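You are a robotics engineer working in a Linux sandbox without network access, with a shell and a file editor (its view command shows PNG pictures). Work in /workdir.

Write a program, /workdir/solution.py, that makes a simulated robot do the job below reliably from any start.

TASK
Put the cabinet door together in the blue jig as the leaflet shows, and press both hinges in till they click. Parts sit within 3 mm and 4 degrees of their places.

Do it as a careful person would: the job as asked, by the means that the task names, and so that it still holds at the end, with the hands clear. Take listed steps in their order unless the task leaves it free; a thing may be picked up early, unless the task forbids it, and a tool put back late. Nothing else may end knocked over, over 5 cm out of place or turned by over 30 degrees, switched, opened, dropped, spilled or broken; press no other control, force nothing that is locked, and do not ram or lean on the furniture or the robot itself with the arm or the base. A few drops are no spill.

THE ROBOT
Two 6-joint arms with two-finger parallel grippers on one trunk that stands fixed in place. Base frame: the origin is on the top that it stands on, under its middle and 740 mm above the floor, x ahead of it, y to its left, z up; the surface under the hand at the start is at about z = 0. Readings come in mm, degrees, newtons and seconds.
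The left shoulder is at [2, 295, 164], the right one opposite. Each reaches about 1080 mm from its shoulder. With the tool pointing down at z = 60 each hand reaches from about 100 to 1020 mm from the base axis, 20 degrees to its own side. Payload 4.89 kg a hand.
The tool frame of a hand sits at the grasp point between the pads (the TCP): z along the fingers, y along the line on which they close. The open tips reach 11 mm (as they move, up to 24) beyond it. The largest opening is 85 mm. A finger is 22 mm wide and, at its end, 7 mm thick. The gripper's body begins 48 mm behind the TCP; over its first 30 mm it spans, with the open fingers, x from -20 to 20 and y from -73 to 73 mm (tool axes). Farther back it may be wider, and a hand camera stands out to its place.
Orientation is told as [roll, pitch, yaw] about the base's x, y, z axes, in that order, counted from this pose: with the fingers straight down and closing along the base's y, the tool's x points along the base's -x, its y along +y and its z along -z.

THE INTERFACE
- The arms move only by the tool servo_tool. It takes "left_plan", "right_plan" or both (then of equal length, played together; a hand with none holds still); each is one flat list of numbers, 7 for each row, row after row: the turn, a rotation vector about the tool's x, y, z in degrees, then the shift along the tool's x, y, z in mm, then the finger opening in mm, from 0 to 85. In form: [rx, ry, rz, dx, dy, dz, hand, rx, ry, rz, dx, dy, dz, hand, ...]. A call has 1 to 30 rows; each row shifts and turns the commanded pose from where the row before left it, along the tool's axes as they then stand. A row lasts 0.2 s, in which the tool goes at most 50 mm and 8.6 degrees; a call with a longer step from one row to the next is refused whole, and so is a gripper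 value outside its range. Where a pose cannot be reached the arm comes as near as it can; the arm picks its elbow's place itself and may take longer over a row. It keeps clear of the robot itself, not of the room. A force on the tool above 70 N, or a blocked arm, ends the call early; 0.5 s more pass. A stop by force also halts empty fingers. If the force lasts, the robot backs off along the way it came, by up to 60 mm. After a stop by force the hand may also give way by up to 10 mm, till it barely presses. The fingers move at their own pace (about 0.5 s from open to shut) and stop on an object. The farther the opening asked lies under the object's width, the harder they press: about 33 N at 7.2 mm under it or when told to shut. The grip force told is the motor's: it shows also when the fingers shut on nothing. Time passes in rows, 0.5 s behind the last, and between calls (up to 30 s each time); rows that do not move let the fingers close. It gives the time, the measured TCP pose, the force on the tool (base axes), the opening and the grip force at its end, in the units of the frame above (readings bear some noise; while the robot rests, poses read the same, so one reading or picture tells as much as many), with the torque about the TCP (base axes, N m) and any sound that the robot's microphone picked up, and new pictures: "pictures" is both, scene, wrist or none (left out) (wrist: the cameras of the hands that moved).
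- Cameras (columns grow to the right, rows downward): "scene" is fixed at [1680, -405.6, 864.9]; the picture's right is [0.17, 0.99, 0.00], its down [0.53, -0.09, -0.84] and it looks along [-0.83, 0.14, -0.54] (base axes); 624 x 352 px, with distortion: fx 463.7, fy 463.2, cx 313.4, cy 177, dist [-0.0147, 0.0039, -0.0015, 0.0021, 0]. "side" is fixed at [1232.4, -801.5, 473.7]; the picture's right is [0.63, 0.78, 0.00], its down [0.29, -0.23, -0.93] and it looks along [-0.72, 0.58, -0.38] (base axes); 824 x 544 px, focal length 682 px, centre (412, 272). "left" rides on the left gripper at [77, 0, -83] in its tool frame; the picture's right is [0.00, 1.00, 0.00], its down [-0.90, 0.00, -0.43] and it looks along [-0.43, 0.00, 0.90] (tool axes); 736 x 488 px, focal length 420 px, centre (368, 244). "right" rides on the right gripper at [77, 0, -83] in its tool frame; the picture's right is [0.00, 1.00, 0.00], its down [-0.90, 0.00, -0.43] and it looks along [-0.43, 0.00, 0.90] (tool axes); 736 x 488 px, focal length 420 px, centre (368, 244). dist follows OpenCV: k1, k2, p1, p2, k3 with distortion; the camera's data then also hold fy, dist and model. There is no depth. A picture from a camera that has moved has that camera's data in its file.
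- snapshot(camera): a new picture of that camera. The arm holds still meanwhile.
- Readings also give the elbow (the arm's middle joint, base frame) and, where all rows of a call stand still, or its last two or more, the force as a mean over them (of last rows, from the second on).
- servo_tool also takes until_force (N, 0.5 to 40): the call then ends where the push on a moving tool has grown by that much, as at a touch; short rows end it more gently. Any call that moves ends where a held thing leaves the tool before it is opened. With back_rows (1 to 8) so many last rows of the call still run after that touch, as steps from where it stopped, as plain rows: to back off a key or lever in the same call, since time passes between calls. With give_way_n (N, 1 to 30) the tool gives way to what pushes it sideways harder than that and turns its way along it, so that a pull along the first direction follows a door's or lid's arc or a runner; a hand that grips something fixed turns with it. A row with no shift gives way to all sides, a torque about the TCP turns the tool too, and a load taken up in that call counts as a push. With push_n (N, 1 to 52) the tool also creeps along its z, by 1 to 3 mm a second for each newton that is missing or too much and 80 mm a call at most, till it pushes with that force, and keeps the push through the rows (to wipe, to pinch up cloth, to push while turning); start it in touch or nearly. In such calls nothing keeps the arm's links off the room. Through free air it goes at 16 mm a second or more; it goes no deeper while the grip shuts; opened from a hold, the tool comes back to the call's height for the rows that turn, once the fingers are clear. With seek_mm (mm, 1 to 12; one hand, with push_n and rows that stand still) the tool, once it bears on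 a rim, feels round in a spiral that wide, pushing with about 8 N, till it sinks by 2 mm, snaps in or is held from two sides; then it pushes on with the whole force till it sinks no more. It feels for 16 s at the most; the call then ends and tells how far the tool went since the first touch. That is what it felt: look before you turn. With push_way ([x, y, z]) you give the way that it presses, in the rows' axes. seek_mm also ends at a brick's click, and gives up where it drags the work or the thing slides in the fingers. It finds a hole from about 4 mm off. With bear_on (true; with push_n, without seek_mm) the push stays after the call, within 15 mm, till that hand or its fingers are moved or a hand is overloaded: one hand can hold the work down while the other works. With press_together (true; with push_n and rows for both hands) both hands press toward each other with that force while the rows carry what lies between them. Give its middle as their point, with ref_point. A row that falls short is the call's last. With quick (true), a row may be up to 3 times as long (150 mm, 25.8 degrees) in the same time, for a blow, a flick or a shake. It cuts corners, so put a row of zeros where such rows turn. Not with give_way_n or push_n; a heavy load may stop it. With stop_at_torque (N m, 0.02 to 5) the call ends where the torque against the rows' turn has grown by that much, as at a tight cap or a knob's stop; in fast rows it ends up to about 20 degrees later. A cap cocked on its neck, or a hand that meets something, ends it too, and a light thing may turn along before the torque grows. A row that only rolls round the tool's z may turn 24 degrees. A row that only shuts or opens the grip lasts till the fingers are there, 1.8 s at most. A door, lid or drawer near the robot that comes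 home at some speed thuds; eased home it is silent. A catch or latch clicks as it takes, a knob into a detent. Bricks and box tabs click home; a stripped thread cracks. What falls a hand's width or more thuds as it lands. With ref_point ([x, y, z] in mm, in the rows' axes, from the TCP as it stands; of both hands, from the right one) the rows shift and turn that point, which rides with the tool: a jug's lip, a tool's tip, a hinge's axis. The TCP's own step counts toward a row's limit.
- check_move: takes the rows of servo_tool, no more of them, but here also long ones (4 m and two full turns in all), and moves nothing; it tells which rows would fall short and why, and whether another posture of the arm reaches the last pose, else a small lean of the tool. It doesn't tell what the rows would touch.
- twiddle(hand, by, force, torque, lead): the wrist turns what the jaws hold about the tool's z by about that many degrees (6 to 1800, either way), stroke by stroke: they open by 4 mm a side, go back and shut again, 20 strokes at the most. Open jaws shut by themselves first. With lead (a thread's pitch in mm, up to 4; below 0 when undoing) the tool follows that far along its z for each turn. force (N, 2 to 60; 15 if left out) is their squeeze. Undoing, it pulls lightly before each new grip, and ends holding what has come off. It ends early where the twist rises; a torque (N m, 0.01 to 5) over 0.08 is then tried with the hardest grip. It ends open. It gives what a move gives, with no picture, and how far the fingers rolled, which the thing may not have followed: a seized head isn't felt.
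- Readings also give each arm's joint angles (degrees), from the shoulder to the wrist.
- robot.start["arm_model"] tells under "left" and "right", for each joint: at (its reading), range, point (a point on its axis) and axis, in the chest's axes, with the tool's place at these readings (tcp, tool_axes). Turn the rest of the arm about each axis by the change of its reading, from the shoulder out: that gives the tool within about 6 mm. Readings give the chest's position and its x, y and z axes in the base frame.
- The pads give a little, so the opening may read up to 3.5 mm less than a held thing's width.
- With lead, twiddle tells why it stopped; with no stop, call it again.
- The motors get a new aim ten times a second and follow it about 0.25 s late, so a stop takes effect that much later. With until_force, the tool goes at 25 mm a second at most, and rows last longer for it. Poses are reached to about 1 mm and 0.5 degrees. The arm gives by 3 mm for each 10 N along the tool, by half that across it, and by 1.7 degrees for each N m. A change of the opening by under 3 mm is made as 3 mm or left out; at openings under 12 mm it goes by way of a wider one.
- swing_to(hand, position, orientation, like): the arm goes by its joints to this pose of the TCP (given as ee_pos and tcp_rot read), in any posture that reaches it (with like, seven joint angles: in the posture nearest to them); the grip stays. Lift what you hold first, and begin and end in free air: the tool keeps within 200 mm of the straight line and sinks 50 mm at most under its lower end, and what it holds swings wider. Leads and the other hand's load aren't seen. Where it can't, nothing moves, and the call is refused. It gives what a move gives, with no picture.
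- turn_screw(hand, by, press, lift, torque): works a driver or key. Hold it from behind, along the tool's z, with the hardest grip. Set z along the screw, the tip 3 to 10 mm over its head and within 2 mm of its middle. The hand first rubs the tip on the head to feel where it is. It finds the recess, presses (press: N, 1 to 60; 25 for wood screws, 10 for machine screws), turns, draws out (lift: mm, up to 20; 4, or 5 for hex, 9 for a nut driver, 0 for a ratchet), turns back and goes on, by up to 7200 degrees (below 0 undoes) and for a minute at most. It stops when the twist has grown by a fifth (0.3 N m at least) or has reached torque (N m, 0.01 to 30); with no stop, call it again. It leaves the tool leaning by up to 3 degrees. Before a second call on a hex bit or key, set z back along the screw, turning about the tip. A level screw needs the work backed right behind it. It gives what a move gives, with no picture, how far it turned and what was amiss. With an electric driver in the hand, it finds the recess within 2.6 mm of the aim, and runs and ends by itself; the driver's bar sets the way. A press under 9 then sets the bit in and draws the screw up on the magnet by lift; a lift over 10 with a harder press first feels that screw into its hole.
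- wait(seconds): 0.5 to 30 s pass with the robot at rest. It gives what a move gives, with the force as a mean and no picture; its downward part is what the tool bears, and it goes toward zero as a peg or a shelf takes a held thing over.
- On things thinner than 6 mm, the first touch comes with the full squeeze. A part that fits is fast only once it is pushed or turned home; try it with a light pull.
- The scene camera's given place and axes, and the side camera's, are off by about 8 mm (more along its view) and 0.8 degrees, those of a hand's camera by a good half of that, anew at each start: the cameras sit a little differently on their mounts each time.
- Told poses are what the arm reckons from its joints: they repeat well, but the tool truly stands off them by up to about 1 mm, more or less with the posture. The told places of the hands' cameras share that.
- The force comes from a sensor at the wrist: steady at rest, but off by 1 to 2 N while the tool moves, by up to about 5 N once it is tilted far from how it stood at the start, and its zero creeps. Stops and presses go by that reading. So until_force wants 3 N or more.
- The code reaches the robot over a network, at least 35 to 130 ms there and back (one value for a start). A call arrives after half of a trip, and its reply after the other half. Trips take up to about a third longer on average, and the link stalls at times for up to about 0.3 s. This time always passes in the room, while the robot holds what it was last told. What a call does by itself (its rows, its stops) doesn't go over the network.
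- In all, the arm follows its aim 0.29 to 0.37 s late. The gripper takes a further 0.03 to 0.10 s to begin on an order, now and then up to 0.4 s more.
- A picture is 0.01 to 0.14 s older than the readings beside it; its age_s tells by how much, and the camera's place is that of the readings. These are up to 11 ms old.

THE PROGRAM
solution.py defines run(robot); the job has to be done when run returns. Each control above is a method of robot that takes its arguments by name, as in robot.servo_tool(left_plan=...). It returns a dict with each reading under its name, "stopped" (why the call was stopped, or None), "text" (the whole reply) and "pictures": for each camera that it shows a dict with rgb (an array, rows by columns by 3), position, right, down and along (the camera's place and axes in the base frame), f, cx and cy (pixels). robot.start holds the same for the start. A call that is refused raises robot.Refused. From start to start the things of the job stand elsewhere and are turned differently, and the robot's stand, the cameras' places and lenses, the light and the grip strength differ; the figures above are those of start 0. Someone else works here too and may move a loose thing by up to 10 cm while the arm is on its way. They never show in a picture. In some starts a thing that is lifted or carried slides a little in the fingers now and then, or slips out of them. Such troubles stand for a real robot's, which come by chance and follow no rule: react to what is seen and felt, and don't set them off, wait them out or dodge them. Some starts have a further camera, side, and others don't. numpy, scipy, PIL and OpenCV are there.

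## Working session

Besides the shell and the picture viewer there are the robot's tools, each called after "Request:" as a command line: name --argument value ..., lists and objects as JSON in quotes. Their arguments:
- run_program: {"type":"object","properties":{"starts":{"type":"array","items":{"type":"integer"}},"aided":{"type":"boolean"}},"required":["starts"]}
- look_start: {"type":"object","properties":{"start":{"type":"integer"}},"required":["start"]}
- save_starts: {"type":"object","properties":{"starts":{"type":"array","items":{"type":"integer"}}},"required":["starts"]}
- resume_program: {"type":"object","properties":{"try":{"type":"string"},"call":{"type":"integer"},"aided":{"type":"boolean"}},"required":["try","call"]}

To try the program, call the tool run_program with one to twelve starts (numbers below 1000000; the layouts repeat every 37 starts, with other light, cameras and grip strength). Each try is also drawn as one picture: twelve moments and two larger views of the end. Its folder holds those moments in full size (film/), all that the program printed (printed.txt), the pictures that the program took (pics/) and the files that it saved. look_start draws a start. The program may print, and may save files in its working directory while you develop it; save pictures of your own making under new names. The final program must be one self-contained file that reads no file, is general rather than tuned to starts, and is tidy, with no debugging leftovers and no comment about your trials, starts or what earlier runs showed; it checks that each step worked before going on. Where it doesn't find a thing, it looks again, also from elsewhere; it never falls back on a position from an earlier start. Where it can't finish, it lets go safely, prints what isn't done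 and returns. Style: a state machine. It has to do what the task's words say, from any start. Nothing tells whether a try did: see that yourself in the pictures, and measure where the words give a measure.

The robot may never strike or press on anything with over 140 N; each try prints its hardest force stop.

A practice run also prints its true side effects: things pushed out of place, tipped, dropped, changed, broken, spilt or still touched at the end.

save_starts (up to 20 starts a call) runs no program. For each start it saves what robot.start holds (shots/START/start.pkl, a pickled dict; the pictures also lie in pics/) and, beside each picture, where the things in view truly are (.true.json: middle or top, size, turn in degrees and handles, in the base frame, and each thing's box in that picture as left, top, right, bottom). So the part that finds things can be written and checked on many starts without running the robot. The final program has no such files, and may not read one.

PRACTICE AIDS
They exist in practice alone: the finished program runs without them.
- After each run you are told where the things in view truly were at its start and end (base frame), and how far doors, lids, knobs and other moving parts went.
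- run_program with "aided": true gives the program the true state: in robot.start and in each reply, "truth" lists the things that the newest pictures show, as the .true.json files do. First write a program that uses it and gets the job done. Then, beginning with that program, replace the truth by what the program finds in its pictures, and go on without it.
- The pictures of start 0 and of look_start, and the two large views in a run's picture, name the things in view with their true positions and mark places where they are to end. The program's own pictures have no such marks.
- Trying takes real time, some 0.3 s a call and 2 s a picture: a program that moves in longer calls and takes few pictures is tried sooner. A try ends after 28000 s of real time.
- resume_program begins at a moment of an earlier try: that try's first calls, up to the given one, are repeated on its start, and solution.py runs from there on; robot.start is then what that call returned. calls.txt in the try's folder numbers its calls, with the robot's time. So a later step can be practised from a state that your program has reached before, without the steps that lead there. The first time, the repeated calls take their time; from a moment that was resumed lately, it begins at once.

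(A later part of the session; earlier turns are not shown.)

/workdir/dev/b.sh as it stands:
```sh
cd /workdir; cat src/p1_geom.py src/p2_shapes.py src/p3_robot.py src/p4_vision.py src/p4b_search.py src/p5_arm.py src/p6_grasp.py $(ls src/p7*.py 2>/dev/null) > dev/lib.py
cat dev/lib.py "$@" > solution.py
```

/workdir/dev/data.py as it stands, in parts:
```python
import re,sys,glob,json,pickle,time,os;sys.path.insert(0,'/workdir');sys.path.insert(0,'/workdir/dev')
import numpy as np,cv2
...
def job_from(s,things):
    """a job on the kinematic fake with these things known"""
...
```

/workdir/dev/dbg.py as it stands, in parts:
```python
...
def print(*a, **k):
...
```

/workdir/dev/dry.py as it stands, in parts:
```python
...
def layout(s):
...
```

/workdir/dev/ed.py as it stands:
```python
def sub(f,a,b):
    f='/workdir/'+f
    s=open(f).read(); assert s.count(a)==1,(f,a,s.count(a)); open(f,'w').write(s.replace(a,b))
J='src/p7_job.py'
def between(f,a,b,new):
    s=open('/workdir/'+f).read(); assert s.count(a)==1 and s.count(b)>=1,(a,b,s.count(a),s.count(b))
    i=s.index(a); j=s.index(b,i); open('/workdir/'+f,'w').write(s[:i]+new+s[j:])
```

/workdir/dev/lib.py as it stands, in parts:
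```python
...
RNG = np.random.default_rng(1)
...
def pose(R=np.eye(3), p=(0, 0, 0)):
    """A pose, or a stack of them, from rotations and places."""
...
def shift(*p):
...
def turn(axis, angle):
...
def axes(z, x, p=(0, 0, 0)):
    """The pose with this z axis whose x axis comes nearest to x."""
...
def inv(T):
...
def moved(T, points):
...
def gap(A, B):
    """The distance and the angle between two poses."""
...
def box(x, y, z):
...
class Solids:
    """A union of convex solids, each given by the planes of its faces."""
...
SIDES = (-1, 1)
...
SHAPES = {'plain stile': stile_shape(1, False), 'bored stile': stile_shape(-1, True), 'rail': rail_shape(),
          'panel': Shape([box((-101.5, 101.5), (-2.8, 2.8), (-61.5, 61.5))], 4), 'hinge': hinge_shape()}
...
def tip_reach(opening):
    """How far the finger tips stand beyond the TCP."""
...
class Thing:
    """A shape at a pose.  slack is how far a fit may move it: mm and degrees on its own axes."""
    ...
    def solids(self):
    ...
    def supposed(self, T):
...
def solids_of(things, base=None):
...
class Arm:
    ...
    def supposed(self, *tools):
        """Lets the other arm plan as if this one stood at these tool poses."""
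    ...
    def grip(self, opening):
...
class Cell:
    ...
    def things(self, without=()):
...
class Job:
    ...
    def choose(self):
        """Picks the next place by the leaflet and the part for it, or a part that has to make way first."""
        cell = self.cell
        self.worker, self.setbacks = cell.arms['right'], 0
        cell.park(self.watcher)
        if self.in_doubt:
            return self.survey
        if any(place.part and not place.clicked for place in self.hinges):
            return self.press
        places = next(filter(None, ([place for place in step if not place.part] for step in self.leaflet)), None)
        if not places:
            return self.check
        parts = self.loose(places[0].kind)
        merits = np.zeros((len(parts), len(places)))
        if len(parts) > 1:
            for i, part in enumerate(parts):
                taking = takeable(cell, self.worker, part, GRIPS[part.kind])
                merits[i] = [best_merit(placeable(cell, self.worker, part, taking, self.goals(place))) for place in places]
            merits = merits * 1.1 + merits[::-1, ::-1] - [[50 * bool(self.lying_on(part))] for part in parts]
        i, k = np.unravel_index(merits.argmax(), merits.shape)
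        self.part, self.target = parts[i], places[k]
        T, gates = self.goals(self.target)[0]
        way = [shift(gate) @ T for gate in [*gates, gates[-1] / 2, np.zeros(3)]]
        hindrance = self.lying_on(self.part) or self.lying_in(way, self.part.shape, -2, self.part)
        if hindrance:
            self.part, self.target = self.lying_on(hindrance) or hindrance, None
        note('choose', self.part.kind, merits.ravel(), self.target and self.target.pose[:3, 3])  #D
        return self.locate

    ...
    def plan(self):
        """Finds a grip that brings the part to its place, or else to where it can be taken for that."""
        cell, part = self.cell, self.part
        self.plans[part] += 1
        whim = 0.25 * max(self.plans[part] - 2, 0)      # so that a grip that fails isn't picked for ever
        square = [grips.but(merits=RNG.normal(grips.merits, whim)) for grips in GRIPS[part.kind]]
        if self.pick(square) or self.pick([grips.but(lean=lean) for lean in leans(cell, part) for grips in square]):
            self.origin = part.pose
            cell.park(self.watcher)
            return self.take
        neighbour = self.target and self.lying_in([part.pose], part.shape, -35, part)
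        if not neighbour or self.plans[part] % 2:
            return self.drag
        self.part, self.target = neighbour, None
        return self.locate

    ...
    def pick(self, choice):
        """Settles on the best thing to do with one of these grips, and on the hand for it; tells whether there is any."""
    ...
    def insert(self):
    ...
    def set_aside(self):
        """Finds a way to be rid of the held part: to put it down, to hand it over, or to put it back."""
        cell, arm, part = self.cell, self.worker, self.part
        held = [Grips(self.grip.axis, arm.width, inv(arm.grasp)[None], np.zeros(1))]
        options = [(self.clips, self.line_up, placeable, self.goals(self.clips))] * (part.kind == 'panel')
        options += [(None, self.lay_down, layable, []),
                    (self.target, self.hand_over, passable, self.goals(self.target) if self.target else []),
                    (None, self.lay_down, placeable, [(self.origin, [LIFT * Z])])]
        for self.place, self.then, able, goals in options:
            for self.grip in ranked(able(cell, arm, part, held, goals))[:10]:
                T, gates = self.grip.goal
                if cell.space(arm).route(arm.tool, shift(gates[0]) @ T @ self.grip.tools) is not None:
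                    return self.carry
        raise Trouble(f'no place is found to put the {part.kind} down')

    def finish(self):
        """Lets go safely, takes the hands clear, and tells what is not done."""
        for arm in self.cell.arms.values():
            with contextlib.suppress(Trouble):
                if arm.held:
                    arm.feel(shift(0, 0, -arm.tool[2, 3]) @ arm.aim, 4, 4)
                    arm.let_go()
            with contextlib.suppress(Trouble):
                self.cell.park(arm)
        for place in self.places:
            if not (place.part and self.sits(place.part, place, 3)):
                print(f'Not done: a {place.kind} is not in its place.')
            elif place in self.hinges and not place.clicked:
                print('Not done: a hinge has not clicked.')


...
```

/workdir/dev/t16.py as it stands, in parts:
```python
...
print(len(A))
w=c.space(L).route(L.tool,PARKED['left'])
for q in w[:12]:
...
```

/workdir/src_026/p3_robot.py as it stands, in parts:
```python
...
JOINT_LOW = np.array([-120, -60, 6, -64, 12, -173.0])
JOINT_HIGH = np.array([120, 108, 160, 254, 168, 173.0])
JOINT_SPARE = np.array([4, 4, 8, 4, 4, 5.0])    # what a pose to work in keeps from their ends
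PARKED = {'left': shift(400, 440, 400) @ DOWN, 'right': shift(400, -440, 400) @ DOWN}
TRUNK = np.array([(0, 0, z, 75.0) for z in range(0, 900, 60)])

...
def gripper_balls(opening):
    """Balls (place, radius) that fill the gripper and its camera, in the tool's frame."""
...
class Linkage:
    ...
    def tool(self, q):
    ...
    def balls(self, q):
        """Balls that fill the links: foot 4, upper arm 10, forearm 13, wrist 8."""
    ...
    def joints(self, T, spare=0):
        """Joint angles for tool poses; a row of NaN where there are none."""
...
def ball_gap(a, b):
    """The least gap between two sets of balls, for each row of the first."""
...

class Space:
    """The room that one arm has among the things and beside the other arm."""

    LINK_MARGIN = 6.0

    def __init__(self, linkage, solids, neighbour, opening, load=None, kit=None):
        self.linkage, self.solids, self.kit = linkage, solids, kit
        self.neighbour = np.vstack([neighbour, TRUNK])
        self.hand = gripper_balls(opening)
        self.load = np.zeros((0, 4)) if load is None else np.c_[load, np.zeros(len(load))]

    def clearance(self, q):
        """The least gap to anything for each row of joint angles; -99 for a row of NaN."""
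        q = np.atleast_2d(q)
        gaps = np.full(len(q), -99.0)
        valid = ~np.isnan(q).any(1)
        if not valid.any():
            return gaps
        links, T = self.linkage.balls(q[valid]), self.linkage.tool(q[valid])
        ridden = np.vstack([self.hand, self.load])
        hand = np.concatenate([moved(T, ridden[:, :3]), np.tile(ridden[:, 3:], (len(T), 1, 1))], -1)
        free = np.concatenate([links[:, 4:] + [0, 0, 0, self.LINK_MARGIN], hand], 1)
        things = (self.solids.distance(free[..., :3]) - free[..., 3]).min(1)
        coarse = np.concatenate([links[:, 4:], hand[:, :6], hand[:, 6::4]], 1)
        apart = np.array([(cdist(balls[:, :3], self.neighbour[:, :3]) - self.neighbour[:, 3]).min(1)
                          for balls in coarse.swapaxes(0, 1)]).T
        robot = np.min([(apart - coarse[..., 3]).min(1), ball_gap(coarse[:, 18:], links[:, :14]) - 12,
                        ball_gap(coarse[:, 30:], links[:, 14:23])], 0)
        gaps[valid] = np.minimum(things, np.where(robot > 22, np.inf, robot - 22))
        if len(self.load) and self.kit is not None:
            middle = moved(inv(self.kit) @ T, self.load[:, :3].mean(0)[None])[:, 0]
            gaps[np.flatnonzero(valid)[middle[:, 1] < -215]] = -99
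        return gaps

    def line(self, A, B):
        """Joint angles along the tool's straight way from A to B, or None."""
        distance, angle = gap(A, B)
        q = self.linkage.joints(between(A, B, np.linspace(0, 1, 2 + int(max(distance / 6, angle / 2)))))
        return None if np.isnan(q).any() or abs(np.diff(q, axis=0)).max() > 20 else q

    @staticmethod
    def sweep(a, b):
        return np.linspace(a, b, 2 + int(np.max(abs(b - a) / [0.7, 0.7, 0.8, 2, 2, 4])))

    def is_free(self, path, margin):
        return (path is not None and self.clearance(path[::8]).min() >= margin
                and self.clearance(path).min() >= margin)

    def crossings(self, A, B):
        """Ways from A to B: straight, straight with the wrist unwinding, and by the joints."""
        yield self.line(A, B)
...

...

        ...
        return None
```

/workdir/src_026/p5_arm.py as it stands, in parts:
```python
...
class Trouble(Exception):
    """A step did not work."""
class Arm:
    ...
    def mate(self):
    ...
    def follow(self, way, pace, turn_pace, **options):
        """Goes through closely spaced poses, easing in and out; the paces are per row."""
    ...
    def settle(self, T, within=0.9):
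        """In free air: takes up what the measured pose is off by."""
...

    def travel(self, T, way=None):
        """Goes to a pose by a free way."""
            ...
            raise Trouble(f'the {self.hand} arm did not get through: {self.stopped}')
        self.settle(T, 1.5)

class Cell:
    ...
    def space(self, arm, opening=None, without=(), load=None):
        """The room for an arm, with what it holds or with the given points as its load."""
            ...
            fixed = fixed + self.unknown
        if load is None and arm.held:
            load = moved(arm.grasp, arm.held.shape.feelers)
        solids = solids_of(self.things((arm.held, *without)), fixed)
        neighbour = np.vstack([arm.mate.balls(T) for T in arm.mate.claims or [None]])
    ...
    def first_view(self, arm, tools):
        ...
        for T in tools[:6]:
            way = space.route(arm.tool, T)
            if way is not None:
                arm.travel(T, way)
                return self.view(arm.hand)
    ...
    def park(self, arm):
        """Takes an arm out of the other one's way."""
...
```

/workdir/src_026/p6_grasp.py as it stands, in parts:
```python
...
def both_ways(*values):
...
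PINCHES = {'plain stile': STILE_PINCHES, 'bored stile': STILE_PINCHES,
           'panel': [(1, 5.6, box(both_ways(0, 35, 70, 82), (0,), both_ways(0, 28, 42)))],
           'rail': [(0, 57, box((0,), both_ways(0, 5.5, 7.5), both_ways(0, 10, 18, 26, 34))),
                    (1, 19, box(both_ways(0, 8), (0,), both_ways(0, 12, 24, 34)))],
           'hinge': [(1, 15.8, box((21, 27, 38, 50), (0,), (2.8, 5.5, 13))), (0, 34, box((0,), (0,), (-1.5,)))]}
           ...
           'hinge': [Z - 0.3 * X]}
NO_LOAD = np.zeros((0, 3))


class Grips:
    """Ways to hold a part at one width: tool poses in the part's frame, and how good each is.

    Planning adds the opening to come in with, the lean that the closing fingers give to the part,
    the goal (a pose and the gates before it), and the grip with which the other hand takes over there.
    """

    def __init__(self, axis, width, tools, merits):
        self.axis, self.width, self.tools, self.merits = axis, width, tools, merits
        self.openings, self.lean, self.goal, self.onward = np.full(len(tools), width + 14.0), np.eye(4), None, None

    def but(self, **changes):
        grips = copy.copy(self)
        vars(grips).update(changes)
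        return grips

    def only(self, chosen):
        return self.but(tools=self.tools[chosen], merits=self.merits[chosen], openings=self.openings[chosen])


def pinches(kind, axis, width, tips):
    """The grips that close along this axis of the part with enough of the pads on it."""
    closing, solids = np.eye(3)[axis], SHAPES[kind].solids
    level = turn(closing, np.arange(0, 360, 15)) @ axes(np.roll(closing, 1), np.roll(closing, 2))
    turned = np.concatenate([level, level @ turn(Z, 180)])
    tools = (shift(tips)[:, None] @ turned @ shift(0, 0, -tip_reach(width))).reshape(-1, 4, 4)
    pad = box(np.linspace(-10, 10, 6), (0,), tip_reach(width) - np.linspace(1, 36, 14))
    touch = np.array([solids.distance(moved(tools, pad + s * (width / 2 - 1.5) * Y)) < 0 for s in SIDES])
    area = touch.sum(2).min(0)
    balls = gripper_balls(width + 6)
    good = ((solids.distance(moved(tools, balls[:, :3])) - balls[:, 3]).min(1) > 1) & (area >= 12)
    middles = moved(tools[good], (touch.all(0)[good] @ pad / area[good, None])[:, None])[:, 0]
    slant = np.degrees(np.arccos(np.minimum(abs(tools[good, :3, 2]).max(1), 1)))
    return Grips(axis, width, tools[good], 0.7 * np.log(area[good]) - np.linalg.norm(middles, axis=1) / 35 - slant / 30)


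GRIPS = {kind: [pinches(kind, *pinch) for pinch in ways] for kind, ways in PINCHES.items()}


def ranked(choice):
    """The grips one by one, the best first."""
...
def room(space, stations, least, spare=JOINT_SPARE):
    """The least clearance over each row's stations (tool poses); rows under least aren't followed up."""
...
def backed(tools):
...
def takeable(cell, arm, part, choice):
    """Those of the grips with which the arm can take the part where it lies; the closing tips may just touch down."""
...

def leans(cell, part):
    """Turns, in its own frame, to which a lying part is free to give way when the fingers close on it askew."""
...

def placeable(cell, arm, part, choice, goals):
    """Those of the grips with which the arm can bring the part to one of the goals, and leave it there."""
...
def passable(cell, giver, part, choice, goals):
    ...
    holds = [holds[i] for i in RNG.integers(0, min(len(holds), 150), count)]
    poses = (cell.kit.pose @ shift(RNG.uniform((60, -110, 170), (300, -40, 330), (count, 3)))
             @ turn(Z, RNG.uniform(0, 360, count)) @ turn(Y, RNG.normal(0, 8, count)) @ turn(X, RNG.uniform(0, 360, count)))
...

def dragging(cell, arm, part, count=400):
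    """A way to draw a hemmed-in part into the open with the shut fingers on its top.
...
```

```bash
cd /workdir && cat > /tmp/e1.py <<'EOF'
import sys;sys.path.insert(0,'/workdir/dev')
from ed import *
s=open('/workdir/src/p3_robot.py').read()
i=s.index('class Space:')
s=s[:i]+'''class Space:
    """The room that one arm has among the things and beside the other arm."""

    MARGIN = 12.0           # what a way keeps from everything, but near a tight end
    LINK_MARGIN = 6.0       # what the links keep on top of that
    BRINK = -140.0          # a load's middle keeps behind this y of the kit, so that it can't fall off the table

    def __init__(self, linkage, solids, mate, opening, load, kit):
        self.linkage, self.solids, self.kit, self.load = linkage, solids, kit, load
        hand = gripper_balls(opening)
        self.ridden = np.vstack([hand, np.c_[load, np.zeros(len(load))]])
        self.coarse = np.r_[4:41, 41:35 + len(self.ridden):4]
        radii = np.r_[linkage.balls(np.zeros(6))[0, :, 3], self.ridden[:, 3]][self.coarse, None]
        self.neighbour = np.vstack([mate, TRUNK])[:, :3]
        self.reach = np.c_[radii + mate[:, 3] + 16 * (np.maximum(radii, mate[:, 3]) > 43), radii + TRUNK[:, 3]]

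    def gaps(self, q):
        """For each row of joint angles: the gaps between the arm's balls and the things, and last the
        least gap within the robot and that of the load to the brink; -99 for a row of NaN."""
        q = np.atleast_2d(q)
        gaps, valid = np.full((len(q), 33 + len(self.ridden)), -99.0), ~np.isnan(q).any(1)
        if not valid.any():
            return gaps
        links, T = self.linkage.balls(q[valid]), self.linkage.tool(q[valid])
        hand = np.concatenate([moved(T, self.ridden[:, :3]), np.tile(self.ridden[:, 3:], (len(T), 1, 1))], -1)
        free = np.concatenate([links[:, 4:] + [0, 0, 0, self.LINK_MARGIN], hand], 1)
        coarse = np.concatenate([links, hand], 1)[:, self.coarse]
        apart = [(cdist(balls[:, :3], self.neighbour) - reach).min(1) for balls, reach in zip(coarse.swapaxes(0, 1), self.reach)]
        robot = np.min([*apart, ball_gap(coarse[:, 18:], links[:, :14]) - 12, ball_gap(coarse[:, 30:], links[:, 14:23])], 0)
        brink = np.full(len(T), 99.0)
        if len(self.load):
            brink = moved(inv(self.kit) @ T, self.load.mean(0)[None])[:, 0, 1] - self.BRINK
        gaps[valid] = np.c_[self.solids.distance(free[..., :3]) - free[..., 3], np.where(robot > 22, 99, robot - 22), brink]
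        return gaps

    def clearance(self, q):
        """The least gap to anything for each row of joint angles."""
        return self.gaps(q)[:, :-1].min(1)

    def line(self, A, B):
        """Joint angles along the tool's straight way from A to B, or None."""
        distance, angle = gap(A, B)
        q = self.linkage.joints(between(A, B, np.linspace(0, 1, 2 + int(max(distance / 6, angle / 2)))))
        return None if np.isnan(q).any() or abs(np.diff(q, axis=0)).max() > 20 else q

    @staticmethod
    def sweep(a, b):
        return np.linspace(a, b, 2 + int(np.max(abs(b - a) / [0.7, 0.7, 0.8, 2, 2, 4])))

    def is_free(self, leg, first=MARGIN, last=MARGIN, growth=0.3):
        """Whether a leg keeps the margin, which grows step by step from those given for its ends."""
        if leg is None:
            return False
        grown = growth * np.arange(len(leg))[:, None]
        need = np.minimum(np.minimum(first + grown, last + grown[::-1]), self.MARGIN)
        return all((self.gaps(leg[::stride]) >= need[::stride]).all() for stride in (8, 1))

    def crossings(self, A, B):
        """Ways from A to B: straight, straight with the wrist unwinding, and by the joints."""
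        yield self.line(A, B)
        a, b = self.linkage.joints(np.stack([A, B]))
        if not np.isnan(a + b).any():
            sweep = self.sweep(a, b)
            T = self.linkage.tool(sweep)
            T[:, :3, 3] = np.linspace(A[:3, 3], B[:3, 3], len(T))
            q = self.linkage.joints(T)
            if not np.isnan(q).any() and abs(np.diff(q, axis=0)).max() < 20:
                yield q
            yield sweep

    def route(self, A, B):
        """The legs of a free way between two tool poses, as low as it can be, or None."""
        ends = self.linkage.joints(np.stack([A, B]), -2 * JOINT_SPARE).clip(JOINT_LOW + 0.1, JOINT_HIGH - 0.1)
        if np.isnan(ends).any():
            return None
        A, B = self.linkage.tool(ends)
        gaps = self.gaps(ends) - 1
        first, last = np.minimum(gaps, np.maximum(gaps.min(1, keepdims=True), 5))
        low, high = sorted([A[2, 3], B[2, 3]])
        for level in [0] + [z for z in np.arange(low + 15, 460, 25) if z > high - 200]:
            over_a, over_b = (shift(0, 0, max(level - T[2, 3], 0)) @ T for T in (A, B))
            up, down = self.line(A, over_a), self.line(over_b, B)
            if self.is_free(up, first, first, 0) and self.is_free(down, last, last, 0):
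                needs = [np.r_[np.full(len(end) - 2, self.MARGIN), end[-2:]] if len(leg) > 2 else end
                         for leg, end in ((up, first), (down, last))]
                for across in self.crossings(over_a, over_b):
                    if self.is_free(across, *needs):
                        return [up] * (level > A[2, 3]) + [across] + [down] * (level > B[2, 3])
        return self.wander(*ends, first, last)

    def wander(self, a, b, first, last):
        """The legs of a free way by the joints over one or two random stops, or None."""
        middle = (a + b) / 2 - [0, 12, 5, 0, 0, 0]
        stops = np.clip(middle + RNG.normal(size=(150, 6)) * [22, 18, 22, 35, 25, 50], JOINT_LOW, JOINT_HIGH)
        stops = stops[self.gaps(stops).min(1) > self.MARGIN + 5]
        stops = stops[np.argsort((abs(stops - a) + abs(stops - b)).sum(1))][:40]
        from_a = [q for q in stops if self.is_free(self.sweep(a, q), first)]
        to_b = [q for q in stops if self.is_free(self.sweep(q, b), last=last)]
        pairs = sorted(itertools.product(from_a, to_b), key=lambda pair: abs(pair[0] - pair[1]).sum())
        for p, q in pairs[:30]:
            if self.is_free(self.sweep(p, q)):
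                return [self.sweep(a, p)] + [self.sweep(p, q)] * (p is not q) + [self.sweep(q, b)]
        return None
'''
s=s.replace("[up] * (level > A[2, 3]) + [across] + [down] * (level > B[2, 3])","[up] * int(level > A[2, 3]) + [across] + [down] * int(level > B[2, 3])")
open('/workdir/src/p3_robot.py','w').write(s)
A='src/p5_arm.py'
between(A,'    def travel(self, T, way=None):','        self.settle(T, 1.5)','''    def travel(self, T, legs=None):
        """Goes to a pose by a free way."""
        legs = legs or self.cell.space(self).route(self.tool, T)
        if not legs:
            raise Trouble(f'no free way for the {self.hand} arm')
        amiss = shift(T[:3, 3] - self.linkage.tool(legs[-1])[-1, :3, 3])
        for leg in legs:
            if not self.follow(amiss @ self.linkage.tool(leg[1:]), *((28, 6) if self.held else (42, 7.5))):
                raise Trouble(f'the {self.hand} arm did not get through: {self.stopped}')
''')
sub(A,'''            way = space.route(arm.tool, T)
            if way is not None:
                arm.travel(T, way)''','''            legs = space.route(arm.tool, T)
            if legs:
                arm.travel(T, legs)''')
sub(A,'''        if load is None and arm.held:
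            load = moved(arm.grasp, arm.held.shape.feelers)
''','''        if load is None:
            load = moved(arm.grasp, arm.held.shape.feelers) if arm.held else NO_LOAD
''')
sub('src/p6_grasp.py',"NO_LOAD = np.zeros((0, 3))\n","")
sub('src/p3_robot.py',"TRUNK = np.array","NO_LOAD = np.zeros((0, 3))\nTRUNK = np.array")
sub(J,'''        cell.park(self.watcher)
        if not self.worker.held:
            self.trail = []''','''        with contextlib.suppress(Trouble):
            cell.park(self.watcher)
        if not self.worker.held:
            self.trail = []''')
EOF
python /tmp/e1.py && sh dev/b.sh dev/dbg.py && cd dev && sed -i 's/w=sp.route(\(.*\))$/w=np.vstack(sp.route(\1))/' t17.py && sed -i "s/w=c.space(L).route(L.tool,PARKED\['left'\])/w=np.vstack(c.space(L).route(L.tool,PARKED['left']))/" t16.py && OMP_NUM_THREADS=1 python t17.py && OMP_NUM_THREADS=1 python t16.py
```

```text
8
182
[ 85. -59. 226.] [0.01 0.97 0.25] [ 28.  64.  40.  -2. 106.   5.] [-4.] 2.0 15
[ 88. -55. 258.] [-0.    0.99  0.17] [ 28.  59.  40.  -1. 107.   8.] [27.1] 33.1 12
[ 91. -48. 289.] [-0.02  1.    0.09] [ 29.  55.  40.   0. 107.  12.] [34.1] 34.1 82
[ 95. -40. 320.] [-0.04  1.    0.01] [ 29.  51.  41.   1. 108.  15.] [33.2] 33.2 82
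[ 99. -29. 351.] [-0.07  1.   -0.07] [ 30.  47.  41.   2. 109.  19.] [50.2] 50.2 82
[103. -18. 381.] [-0.09  0.98 -0.15] [ 30.  43.  41.   3. 110.  22.] [73.4] 73.4 82
[108.  -4. 410.] [-0.12  0.97 -0.23] [ 31.  38.  42.   4. 111.  26.] [86.6] 100.2 82
[113.  12. 439.] [-0.14  0.94 -0.3 ] [ 31.  34.  42.   5. 111.  29.] [86.6] 121.7 109
[117.  29. 466.] [-0.17  0.91 -0.38] [ 32.  30.  42.   6. 112.  33.] [86.6] 150.1 109
[122.  48. 493.] [-0.2   0.87 -0.44] [ 32.  26.  43.   7. 113.  36.] [86.6] 177.7 82
[127.  68. 518.] [-0.23  0.83 -0.51] [ 33.  22.  43.   8. 114.  40.] [86.6] 202.3 82
[132.  90. 543.] [-0.26  0.78 -0.57] [ 33.  17.  44.   9. 114.  44.] [86.6] 218.0 11
[137. 114. 566.] [-0.29  0.73 -0.62] [ 34.  13.  44.  10. 115.  47.] [86.6] 233.0 11
[142. 139. 588.] [-0.32  0.67 -0.67] [ 34.   9.  44.  11. 116.  51.] [86.6] 264.2 11
[146. 166. 608.] [-0.35  0.61 -0.71] [ 35.   5.  45.  13. 117.  54.] [86.6] 292.7 82
[151. 194. 627.] [-0.38  0.54 -0.75] [ 36.   1.  45.  14. 118.  58.] [86.6] 312.2 92
[149. 182. 616.] [-0.38  0.52 -0.76] [ 36.   0.  47.  17. 118.  59.] [86.6] 301.6 92
[146. 161. 595.] [-0.39  0.49 -0.78] [ 36.  -1.  52.  23. 118.  60.] [86.6] 279.8 92
[143. 140. 573.] [-0.4   0.46 -0.79] [ 36.  -1.  57.  30. 118.  62.] [86.6] 257.3 92
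[141. 122. 550.] [-0.41  0.42 -0.81] [ 36.  -2.  62.  36. 118.  64.] [86.6] 234.2 92
[139. 105. 527.] [-0.42  0.38 -0.82] [ 37.  -3.  66.  42. 118.  65.] [86.6] 210.7 92
[138.  89. 503.] [-0.43  0.35 -0.83] [ 37.  -4.  71.  49. 118.  67.] [86.6] 186.8 92
[137.  76. 478.] [-0.44  0.31 -0.84] [ 37.  -4.  76.  55. 119.  69.] [86.6] 162.6 92
[136.  64. 454.] [-0.45  0.27 -0.85] [ 37.  -5.  81.  62. 119.  71.] [86.6] 138.4 92
[136.  54. 429.] [-0.46  0.24 -0.86] [ 37.  -6.  86.  68. 119.  72.] [86.6] 114.1 92
[136.  46. 404.] [-0.46  0.2  -0.86] [ 38.  -7.  90.  74. 119.  74.] [86.6] 90.0 92
[136.  41. 380.] [-0.47  0.16 -0.87] [ 38.  -8.  95.  81. 119.  76.] [66.1] 66.1 92
[137.  37. 355.] [-0.48  0.12 -0.87] [ 38.  -8. 100.  87. 119.  77.] [42.6] 42.6 92
[138.  35. 331.] [-0.49  0.08 -0.87] [ 38.  -9. 105.  94. 120.  79.] [26.7] 26.7 82
[139.  35. 308.] [-0.49  0.05 -0.87] [ 39. -10. 109. 100. 120.  81.] [25.9] 25.9 82
[140.  38. 285.] [-0.5   0.01 -0.87] [ 39. -11. 114. 106. 120.  83.] [16.4] 26.9 82
left [197.27  19.97 248.87] [-0.91  0.09 -0.4 ] [-0.4  -0.39  0.83] [  46.58    6.83  140.68  213.72   86.37 -156.09] [-9.28]
right [ 87.34 -59.15 247.47] [-0.01  1.    0.  ] [ 0. -0.  1.] [ 32.31  55.88  42.07   7.94 103.2    0.1 ] [-9.76]
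118 11 28.2 [249.03 -72.78 304.55   8.5 ] [ 277.12 -104.96  402.37   70.  ]
119 11 28.7 [243.3  -65.8  308.52   8.5 ] [ 277.12 -104.96  402.37   70.  ]
117 11 28.7 [254.77 -79.75 300.58   8.5 ] [ 277.12 -104.96  402.37   70.  ]
38 11 28.9 [300.25   7.5  358.65  24.  ] [ 277.12 -104.96  402.37   70.  ]
120 11 30.0 [237.56 -58.83 312.5    8.5 ] [ 277.12 -104.96  402.37   70.  ]
117 9 35.5 [254.77 -79.75 300.58   8.5 ] [ 231.05 -148.29  360.3    50.  ]
123
[  46.58    6.83  140.68  213.72   86.37 -156.09] 28.2 (np.int64(118), np.int64(11))
[  45.89    6.69  140.69  212.75   86.43 -156.06] 29.8 (np.int64(119), np.int64(11))
[  45.19    6.54  140.69  211.78   86.49 -156.03] 31.5 (np.int64(119), np.int64(11))
[  44.49    6.4   140.69  210.81   86.55 -156.  ] 33.6 (np.int64(120), np.int64(11))
[  43.79    6.26  140.7   209.85   86.61 -155.97] 35.8 (np.int64(120), np.int64(11))
[  43.1     6.11  140.7   208.88   86.67 -155.95] 38.5 (np.int64(120), np.int64(11))
[  42.4     5.97  140.7   207.91   86.73 -155.92] 41.5 (np.int64(120), np.int64(11))
[  41.7     5.83  140.71  206.94   86.79 -155.89] 45.0 (np.int64(120), np.int64(11))
[  41.      5.69  140.71  205.97   86.85 -155.86] 48.8 (np.int64(120), np.int64(11))
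[  40.31    5.54  140.71  205.01   86.91 -155.83] 53.0 (np.int64(120), np.int64(11))
[  39.61    5.4   140.72  204.04   86.97 -155.81] 52.5 (np.int64(51), np.int64(111))
[  38.91    5.26  140.72  203.07   87.03 -155.78] 52.6 (np.int64(51), np.int64(112))
```

```bash
cd /workdir && cat > /tmp/e2.py <<'EOF'
import sys;sys.path.insert(0,'/workdir/dev')
from ed import *
G='src/p6_grasp.py'
between(G,'class Grips:','def ranked(choice):','''class Grips:
    """Ways to hold a part at one width: tool poses in the part's frame, how good each is, and how much
    of the pads' length it has on the part beyond what it needs.

    Planning adds the opening to come in with, the lean that the closing fingers give to the part,
    the goal (a pose and the gates before it), and the grip with which the other hand takes over there.
    """

    def __init__(self, axis, width, tools, merits, spares):
        self.axis, self.width, self.tools, self.merits, self.spares = axis, width, tools, merits, spares
        self.openings, self.lean, self.goal, self.onward = np.full(len(tools), width + 14.0), np.eye(4), None, None

    def but(self, **changes):
        grips = copy.copy(self)
        vars(grips).update(changes)
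        return grips

    def only(self, chosen):
        return self.but(**{name: vars(self)[name][chosen] for name in ('tools', 'merits', 'spares', 'openings')})


def pinches(kind, axis, width, tips):
    """The grips that close along this axis of the part with enough of the pads on it."""
    closing, solids = np.eye(3)[axis], SHAPES[kind].solids
    level = turn(closing, np.arange(0, 360, 15)) @ axes(np.roll(closing, 1), np.roll(closing, 2))
    turned = np.concatenate([level, level @ turn(Z, 180)])
    tools = (shift(tips)[:, None] @ turned @ shift(0, 0, -tip_reach(width))).reshape(-1, 4, 4)
    pad = box(np.linspace(-10, 10, 6), (0,), tip_reach(width) - np.linspace(1, 36, 14))
    touch = np.array([solids.distance(moved(tools, pad + s * (width / 2 - 1.5) * Y)) < 0 for s in SIDES])
    area = touch.sum(2).min(0)
    spares = 0.45 * area - (8 if 'stile' in kind else 5.3)
    balls = gripper_balls(width + 6)
    good = ((solids.distance(moved(tools, balls[:, :3])) - balls[:, 3]).min(1) > 1) & (spares > 0)
    middles = moved(tools[good], (touch.all(0)[good] @ pad / area[good, None])[:, None])[:, 0]
    slant = np.degrees(np.arccos(np.minimum(abs(tools[good, :3, 2]).max(1), 1)))
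    merits = 0.7 * np.log(area[good]) - np.linalg.norm(middles, axis=1) / 35 - slant / 30
    return Grips(axis, width, tools[good], merits, spares[good])


GRIPS = {kind: [pinches(kind, *pinch) for pinch in ways] for kind, ways in PINCHES.items()}


''')
between(G,'def leans(cell, part):','def placeable(','''def leaning(cell, part, choice):
    """The grips, set askew by turns to which the lying part is free to give way when the fingers close."""
    shape = part.shape
    length, upward = np.eye(3)[np.ptp(shape.corners, axis=0).argmax()], part.pose[2, :3]
    turns = np.concatenate([turn(upward, both_ways(8, 16)), turn(length, both_ways(8))])
    turns = shift(shape.middle) @ turns @ shift(-shape.middle)
    turns = shift(np.outer((shape.corners @ upward).min() - (moved(turns, shape.corners) @ upward).min(1), upward)) @ turns
    gaps = solids_of(cell.things([part])).distance(moved(shift(0, 0, 3) @ part.pose @ turns, shape.skin)).min(1)
    return [grips.but(lean=lean).only(grips.spares > grips.width * np.linalg.norm(np.cross(upward, lean[:3, :3] @ upward)))
            for lean in turns[gaps > 0] for grips in choice]


''')
sub(J,"self.pick([grips.but(lean=lean) for lean in leans(cell, part) for grips in square])","self.pick(leaning(cell, part, square))")
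sub(J,"inv(arm.grasp)[None], np.zeros(1))]","inv(arm.grasp)[None], np.zeros(1), np.zeros(1))]")
between(G,'''    poses = (cell.kit.pose @ shift(RNG.uniform((60, -110, 170)''','def dragging(','''    poses = (shift(RNG.uniform((60, -110, 70), (380, 60, 300), (count, 3)))
             @ turn(Z, RNG.uniform(0, 360, count)) @ turn(Y, RNG.normal(0, 8, count)) @ turn(X, RNG.uniform(0, 360, count)))
    # Should the part fall, it had better fall from low down and far from the table's edge.
    risks = poses[:, 2, 3] / 80 + np.maximum(-60 - moved(poses, part.shape.corners)[..., 1].min(1), 0) / 40
    poses = cell.kit.pose @ poses
    tools = poses @ np.array([grip.tools for grip in holds])
    gaps = room(cell.space(giver, holds[0].width + 14, [part], NO_LOAD), backed(tools)[::5], 25)
    gaps = np.minimum(gaps, solids_of(cell.things([part])).distance(moved(poses, part.shape.feelers)).min(1))
    found = []
    for i in sorted(np.flatnonzero((gaps > 25) & (tools[:, 2, 2] < -0.2)), key=risks.__getitem__)[:300]:
        with part.supposed(poses[i]), giver.supposed(tools[i]):
            taking = ranked(takeable(cell, taker, part, fitting))
        if taking:
            merit = holds[i].merits + taking[0].merits - risks[i]
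            found.append(holds[i].but(merits=merit, goal=(poses[i], [np.zeros(3)]), onward=taking[0]).only(np.newaxis))
        if len(found) > 25:
            break
    return found


''')
EOF
python /tmp/e2.py && sh dev/b.sh dev/dbg.py && ls dev/*.py | tr '\n' ' '; grep -l "hand_over" runs/*/log.txt | xargs grep -c "plan .* hand_over"; cd dev; (OMP_NUM_THREADS=1 python dry.py 0 1 2 4 5 6 > /tmp/dry_a.txt 2>&1 & OMP_NUM_THREADS=1 python dry.py 9 13 16 19 22 24 > /tmp/dry_b.txt 2>&1; wait); cat /tmp/dry_a.txt /tmp/dry_b.txt
```

```text
dev/base.py dev/bk.py dev/c1.py dev/c2.py dev/c3.py dev/c4.py dev/c5.py dev/c6.py dev/c7.py dev/data.py dev/dbg.py dev/dry.py dev/e1.py dev/e2.py dev/e3.py dev/ed.py dev/edit1.py dev/edit2.py dev/edit3.py dev/fake.py dev/h1.py dev/kin0.py dev/lib.py dev/m1.py dev/m1b.py dev/m2.py dev/m3.py dev/m4.py dev/mc.py dev/meas.py dev/mont.py dev/p1.py dev/p2.py dev/p3.py dev/res.py dev/slips.py dev/stop.py dev/t1.py dev/t10.py dev/t11.py dev/t12.py dev/t13.py dev/t14.py dev/t15.py dev/t16.py dev/t17.py dev/t18.py dev/t2.py dev/t3.py dev/t4.py dev/t5.py dev/t6.py dev/t7.py dev/t8.py dev/t9.py dev/w1.py dev/x1.py dev/x2.py runs/024_start14/log.txt:1
runs/024_start8/log.txt:1
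runs/026_start16/log.txt:4
runs/026_start9/log.txt:2
0 30s cpu, 798s robot plain stile:r:line_up:4.3 rail:r:line_up:3.5 rail:r:line_up:2.7 rail:r:line_up:4.2 panel:r:line_up:4.6 bored stile:r:line_up:4.9 hinge:r:line_up:3.0 hinge:r:line_up:1.6
1 33s cpu, 802s robot plain stile:r:line_up:4.3 rail:r:line_up:3.8 rail:r:line_up:1.9 rail:r:line_up:4.2 panel:r:line_up:4.6 bored stile:r:line_up:4.9 hinge:r:line_up:2.5 hinge:r:line_up:1.9
2 36s cpu, 761s robot plain stile:r:line_up:4.3 rail:r:line_up:3.9 rail:r:line_up:2.3 panel:r:line_up:4.6 bored stile:r:line_up:4.9 hinge:r:line_up:2.6 hinge:l:lay_down:7.7 hinge:l:line_up:2.8
4 40s cpu, 795s robot plain stile:r:line_up:4.3 rail:r:line_up:2.5 rail:r:line_up:2.1 panel:r:line_up:4.6 bored stile:r:line_up:4.9 hinge:r:line_up:2.3 hinge:r:lay_down:7.1 hinge:r:line_up:2.3
5 40s cpu, 831s robot plain stile:r:line_up:4.3 rail:r:line_up:3.9 rail:r:line_up:2.4 rail:r:line_up:4.2 panel:r:line_up:4.6 bored stile:r:line_up:4.9 hinge:r:line_up:2.3 hinge:r:lay_down:6.9 hinge:r:line_up:2.2
6 37s cpu, 802s robot plain stile:r:line_up:4.3 rail:r:line_up:3.6 rail:r:line_up:2.5 panel:r:line_up:4.6 bored stile:r:line_up:4.9 hinge:r:line_up:2.3 hinge:r:lay_down:6.7 hinge:r:line_up:2.3
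9 42s cpu, 773s robot plain stile:r:line_up:4.3 rail:r:line_up:3.9 rail:r:line_up:2.5 panel:r:line_up:4.6 bored stile:r:line_up:4.9 hinge:r:line_up:2.2 hinge:r:lay_down:7.0 hinge:r:line_up:2.3
13 54s cpu, 838s robot rail:r:lay_down:9.9 plain stile:r:line_up:4.3 rail:r:line_up:3.2 rail:r:line_up:3.8 rail:r:line_up:4.5 panel:r:line_up:4.6 bored stile:r:line_up:4.9 hinge:r:line_up:3.1 hinge:r:line_up:2.1
16 33s cpu, 730s robot plain stile:r:line_up:4.3 rail:r:line_up:3.4 rail:r:line_up:2.5 panel:r:line_up:4.6 bored stile:r:line_up:4.9 hinge:r:line_up:2.6 hinge:l:line_up:1.6
19 36s cpu, 789s robot plain stile:r:line_up:4.3 rail:r:line_up:3.9 rail:l:line_up:2.4 rail:r:line_up:4.2 panel:r:line_up:4.6 bored stile:r:line_up:4.7 hinge:r:line_up:2.1 hinge:l:line_up:2.3
22 32s cpu, 711s robot plain stile:r:line_up:4.3 rail:r:line_up:3.7 rail:r:line_up:2.5 panel:r:line_up:4.6 bored stile:r:line_up:4.9 hinge:r:line_up:2.2 hinge:r:line_up:1.6
24 32s cpu, 708s robot plain stile:r:line_up:3.7 rail:r:line_up:3.7 rail:r:line_up:3.2 panel:r:line_up:4.6 bored stile:r:line_up:4.9 hinge:r:line_up:2.6 hinge:r:line_up:1.4
```

```bash
cd /workdir/dev && cat > mcs.py <<'EOF'
"""mcs.py kind seed n: planner on fallen stiles / panels"""
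from data import *
from dry import layout
kind,seed,n=sys.argv[1],int(sys.argv[2]),int(sys.argv[3])
S.CALLS=[0]
def scene(rng,kind):
    s=int(rng.choice([0,1,2,4,5,6,8,9,13,16,19,22,24]));L=layout(s);K=L[0].pose
    P=lambda k,T:Thing(k,K@T)
    if kind=='plain stile': parts=[p for p in L[1:] if p.kind!='plain stile']
    else:
        parts=[p for p in L[1:] if p.kind=='hinge']+[P('plain stile',shift(0,40,52.5)),P('rail',shift(121.5,40,134)),P('rail',shift(-121.5,40,134)@turn(Z,180))]
        parts+=[P('panel',shift(0,40,133))] if kind!='panel' else [p for p in L[1:] if p.kind=='bored stile']
    things=[L[0]]+parts;sol=solids_of(things);sh=SHAPES[kind]
    while True:
        up=np.array([Y,-Y][rng.integers(2)],float)
        T=shift(*rng.uniform((-200,-160),(300,120)),0)@turn(Z,rng.normal(0,25)+180*rng.integers(2))@inv(axes(up,X))
        T[2,3]=12-moved(T,sh.corners)[:,2].min()
        if abs(T[0,3])<400 and abs(T[1,3])<150 and Solids(sol.faces[1:]).distance(moved(K@T,sh.skin)).min()>1: break
    part=P(kind,T);j=job_from(s,things+[part]);j.part=part;j.in_doubt=False
    j.target={'plain stile':j.lower,'bored stile':j.upper,'panel':j.panel}[kind]
    return s,j,T
if __name__=='__main__':
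  for i in range(n):
    s,j,T=scene(np.random.default_rng([seed,i]),kind);log=[]
    S.note=lambda *a:log.append(a)
    t=time.time()
    try: r=j.plan().__name__
    except Trouble as e: r='FAIL'
    p=[a for a in log if a[0]=='plan']
    print(i,s,T[:2,3].round(0),'yaw %4.0f'%np.degrees(np.arctan2(T[1,0],T[0,0])),'up',T[2,:3].round(0),r,p and (p[0][1],p[0][2],round(float(p[0][3]),1),p[0][-2][:3].round(0),p[0][-1].round(0)),'%.0fs'%(time.time()-t),flush=True)
EOF
(OMP_NUM_THREADS=1 timeout 500 python mcs.py "plain stile" 1 20 > /tmp/a.txt 2>&1 & OMP_NUM_THREADS=1 timeout 500 python mcs.py "bored stile" 2 20 > /tmp/b.txt 2>&1; wait); cat /tmp/a.txt /tmp/b.txt
```

```text
0 8 [-10. -53.] yaw   -1 up [ 0. -1.  0.] take ('right', 'hand_over', 2.6, array([159., -10., 213.]), array([0., 0., 0.])) 8s
1 8 [ 14. -64.] yaw -173 up [ 0. -1.  0.] drag [] 1s
2 13 [-37. -78.] yaw -177 up [0. 1. 0.] drag [] 0s
3 6 [-13. -54.] yaw -178 up [ 0. -1.  0.] take ('right', 'hand_over', 2.7, array([ 81., -31., 195.]), array([0., 0., 0.])) 8s
4 9 [ -7. -62.] yaw   -6 up [ 0. -1.  0.] drag [] 0s
5 19 [ 22. -69.] yaw -175 up [ 0. -1.  0.] drag [] 0s
6 16 [-18. -69.] yaw -174 up [0. 1. 0.] drag [] 1s
7 19 [ -2. -54.] yaw  175 up [0. 1. 0.] take ('left', 'hand_over', 2.8, array([357., -17., 193.]), array([0., 0., 0.])) 22s
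8 0 [  3. -64.] yaw    6 up [0. 1. 0.] drag [] 1s
9 4 [-21. -36.] yaw    4 up [ 0. -1.  0.] take ('right', 'hand_over', 2.0, array([280.,   0., 265.]), array([0., 0., 0.])) 7s
10 2 [-165.  -26.] yaw  174 up [0. 1. 0.] take ('left', 'hand_over', 2.8, array([268., -13., 163.]), array([0., 0., 0.])) 9s
11 22 [-35. -37.] yaw -177 up [0. 1. 0.] take ('right', 'hand_over', 3.2, array([283., -35., 130.]), array([0., 0., 0.])) 7s
12 22 [ 40. -59.] yaw -174 up [0. 1. 0.] take ('left', 'hand_over', 1.6, array([348., -30., 167.]), array([0., 0., 0.])) 8s
13 4 [-18. -44.] yaw   -2 up [0. 1. 0.] take ('right', 'hand_over', 1.9, array([336., -12., 256.]), array([0., 0., 0.])) 9s
14 22 [  4. -66.] yaw  176 up [0. 1. 0.] drag [] 0s
15 4 [-25. -51.] yaw    5 up [0. 1. 0.] take ('right', 'hand_over', 2.2, array([217., -33., 240.]), array([0., 0., 0.])) 6s
16 9 [ -2. -45.] yaw   -4 up [0. 1. 0.] take ('right', 'hand_over', 2.4, array([327.,   9., 235.]), array([0., 0., 0.])) 10s
17 16 [ 11. -72.] yaw    2 up [ 0. -1.  0.] drag [] 1s
18 6 [  5. -61.] yaw -178 up [0. 1. 0.] take ('left', 'hand_over', 2.6, array([125.,  -7., 198.]), array([-0.,  8.,  0.])) 7s
19 1 [-33. -43.] yaw   -7 up [ 0. -1.  0.] take ('right', 'hand_over', 2.9, array([317.,  13., 189.]), array([0., 0., 0.])) 6s
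0 19 [-157.  -28.] yaw  168 up [ 0. -1.  0.] take ('right', 'hand_over', 1.3, array([346., -31., 122.]), array([0., 0., 0.])) 7s
1 4 [  38. -146.] yaw  155 up [0. 1. 0.] take ('right', 'hand_over', 3.8, array([333., -21., 145.]), array([0., 0., 0.])) 8s
2 8 [ -76. -148.] yaw    5 up [0. 1. 0.] take ('right', 'hand_over', 3.4, array([358., -13., 178.]), array([0., 0., 0.])) 8s
3 24 [   7. -134.] yaw  153 up [0. 1. 0.] take ('right', 'hand_over', 3.1, array([353.,  28., 190.]), array([0., 0., 0.])) 9s
4 19 [ -53. -132.] yaw   11 up [ 0. -1.  0.] take ('right', 'hand_over', 2.5, array([241.,  31., 283.]), array([0., 0., 0.])) 10s
5 16 [-197.   -8.] yaw  135 up [ 0. -1.  0.] take ('right', 'hand_over', 3.4, array([362., -21., 155.]), array([0., 0., 0.])) 5s
6 2 [-34. -48.] yaw  174 up [ 0. -1.  0.] take ('right', 'hand_over', 3.8, array([222., -52., 104.]), array([0., 0., 0.])) 6s
7 13 [ -24. -117.] yaw   -1 up [0. 1. 0.] take ('right', 'hand_over', 3.6, array([249., -15., 181.]), array([0., 0., 0.])) 8s
8 8 [   4. -109.] yaw   -6 up [ 0. -1.  0.] take ('right', 'hand_over', 5.0, array([314., -15.,  84.]), array([0., 0., 0.])) 7s
9 24 [  3. -88.] yaw   -4 up [ 0. -1.  0.] take ('right', 'hand_over', 3.3, array([290., -48., 159.]), array([0., 0., 0.])) 5s
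10 19 [-45. -76.] yaw -158 up [0. 1. 0.] take ('right', 'hand_over', 3.6, array([364., -14., 138.]), array([0., 0., 0.])) 9s
11 8 [-93. -71.] yaw  153 up [0. 1. 0.] take ('right', 'hand_over', 2.2, array([260., -70., 129.]), array([0., 0., 0.])) 6s
12 9 [-15. -81.] yaw   10 up [0. 1. 0.] take ('right', 'hand_over', 3.3, array([336., -28., 111.]), array([0., 0., 0.])) 5s
13 19 [ -83. -131.] yaw  -55 up [ 0. -1.  0.] take ('right', 'hand_over', 2.9, array([329.,  50., 228.]), array([0., 0., 0.])) 6s
14 22 [ -40. -133.] yaw   57 up [ 0. -1.  0.] take ('right', 'hand_over', 3.3, array([290., -26., 160.]), array([0., 0., 0.])) 8s
15 24 [ 120. -143.] yaw  159 up [0. 1. 0.] take ('right', 'hand_over', 3.5, array([327., -42., 156.]), array([0., 0., 0.])) 10s
16 0 [-112. -150.] yaw   14 up [ 0. -1.  0.] take ('right', 'hand_over', 3.1, array([351.,  15., 188.]), array([0., 0., 0.])) 9s
17 0 [-178.  -24.] yaw  180 up [0. 1. 0.] drag [] 1s
18 5 [  57. -123.] yaw  149 up [0. 1. 0.] take ('right', 'hand_over', 3.7, array([375.,  13., 163.]), array([0., 0., 0.])) 7s
19 24 [ -44. -123.] yaw  142 up [ 0. -1.  0.] take ('right', 'hand_over', 3.6, array([273., -16., 110.]), array([0., 0., 0.])) 9s
```

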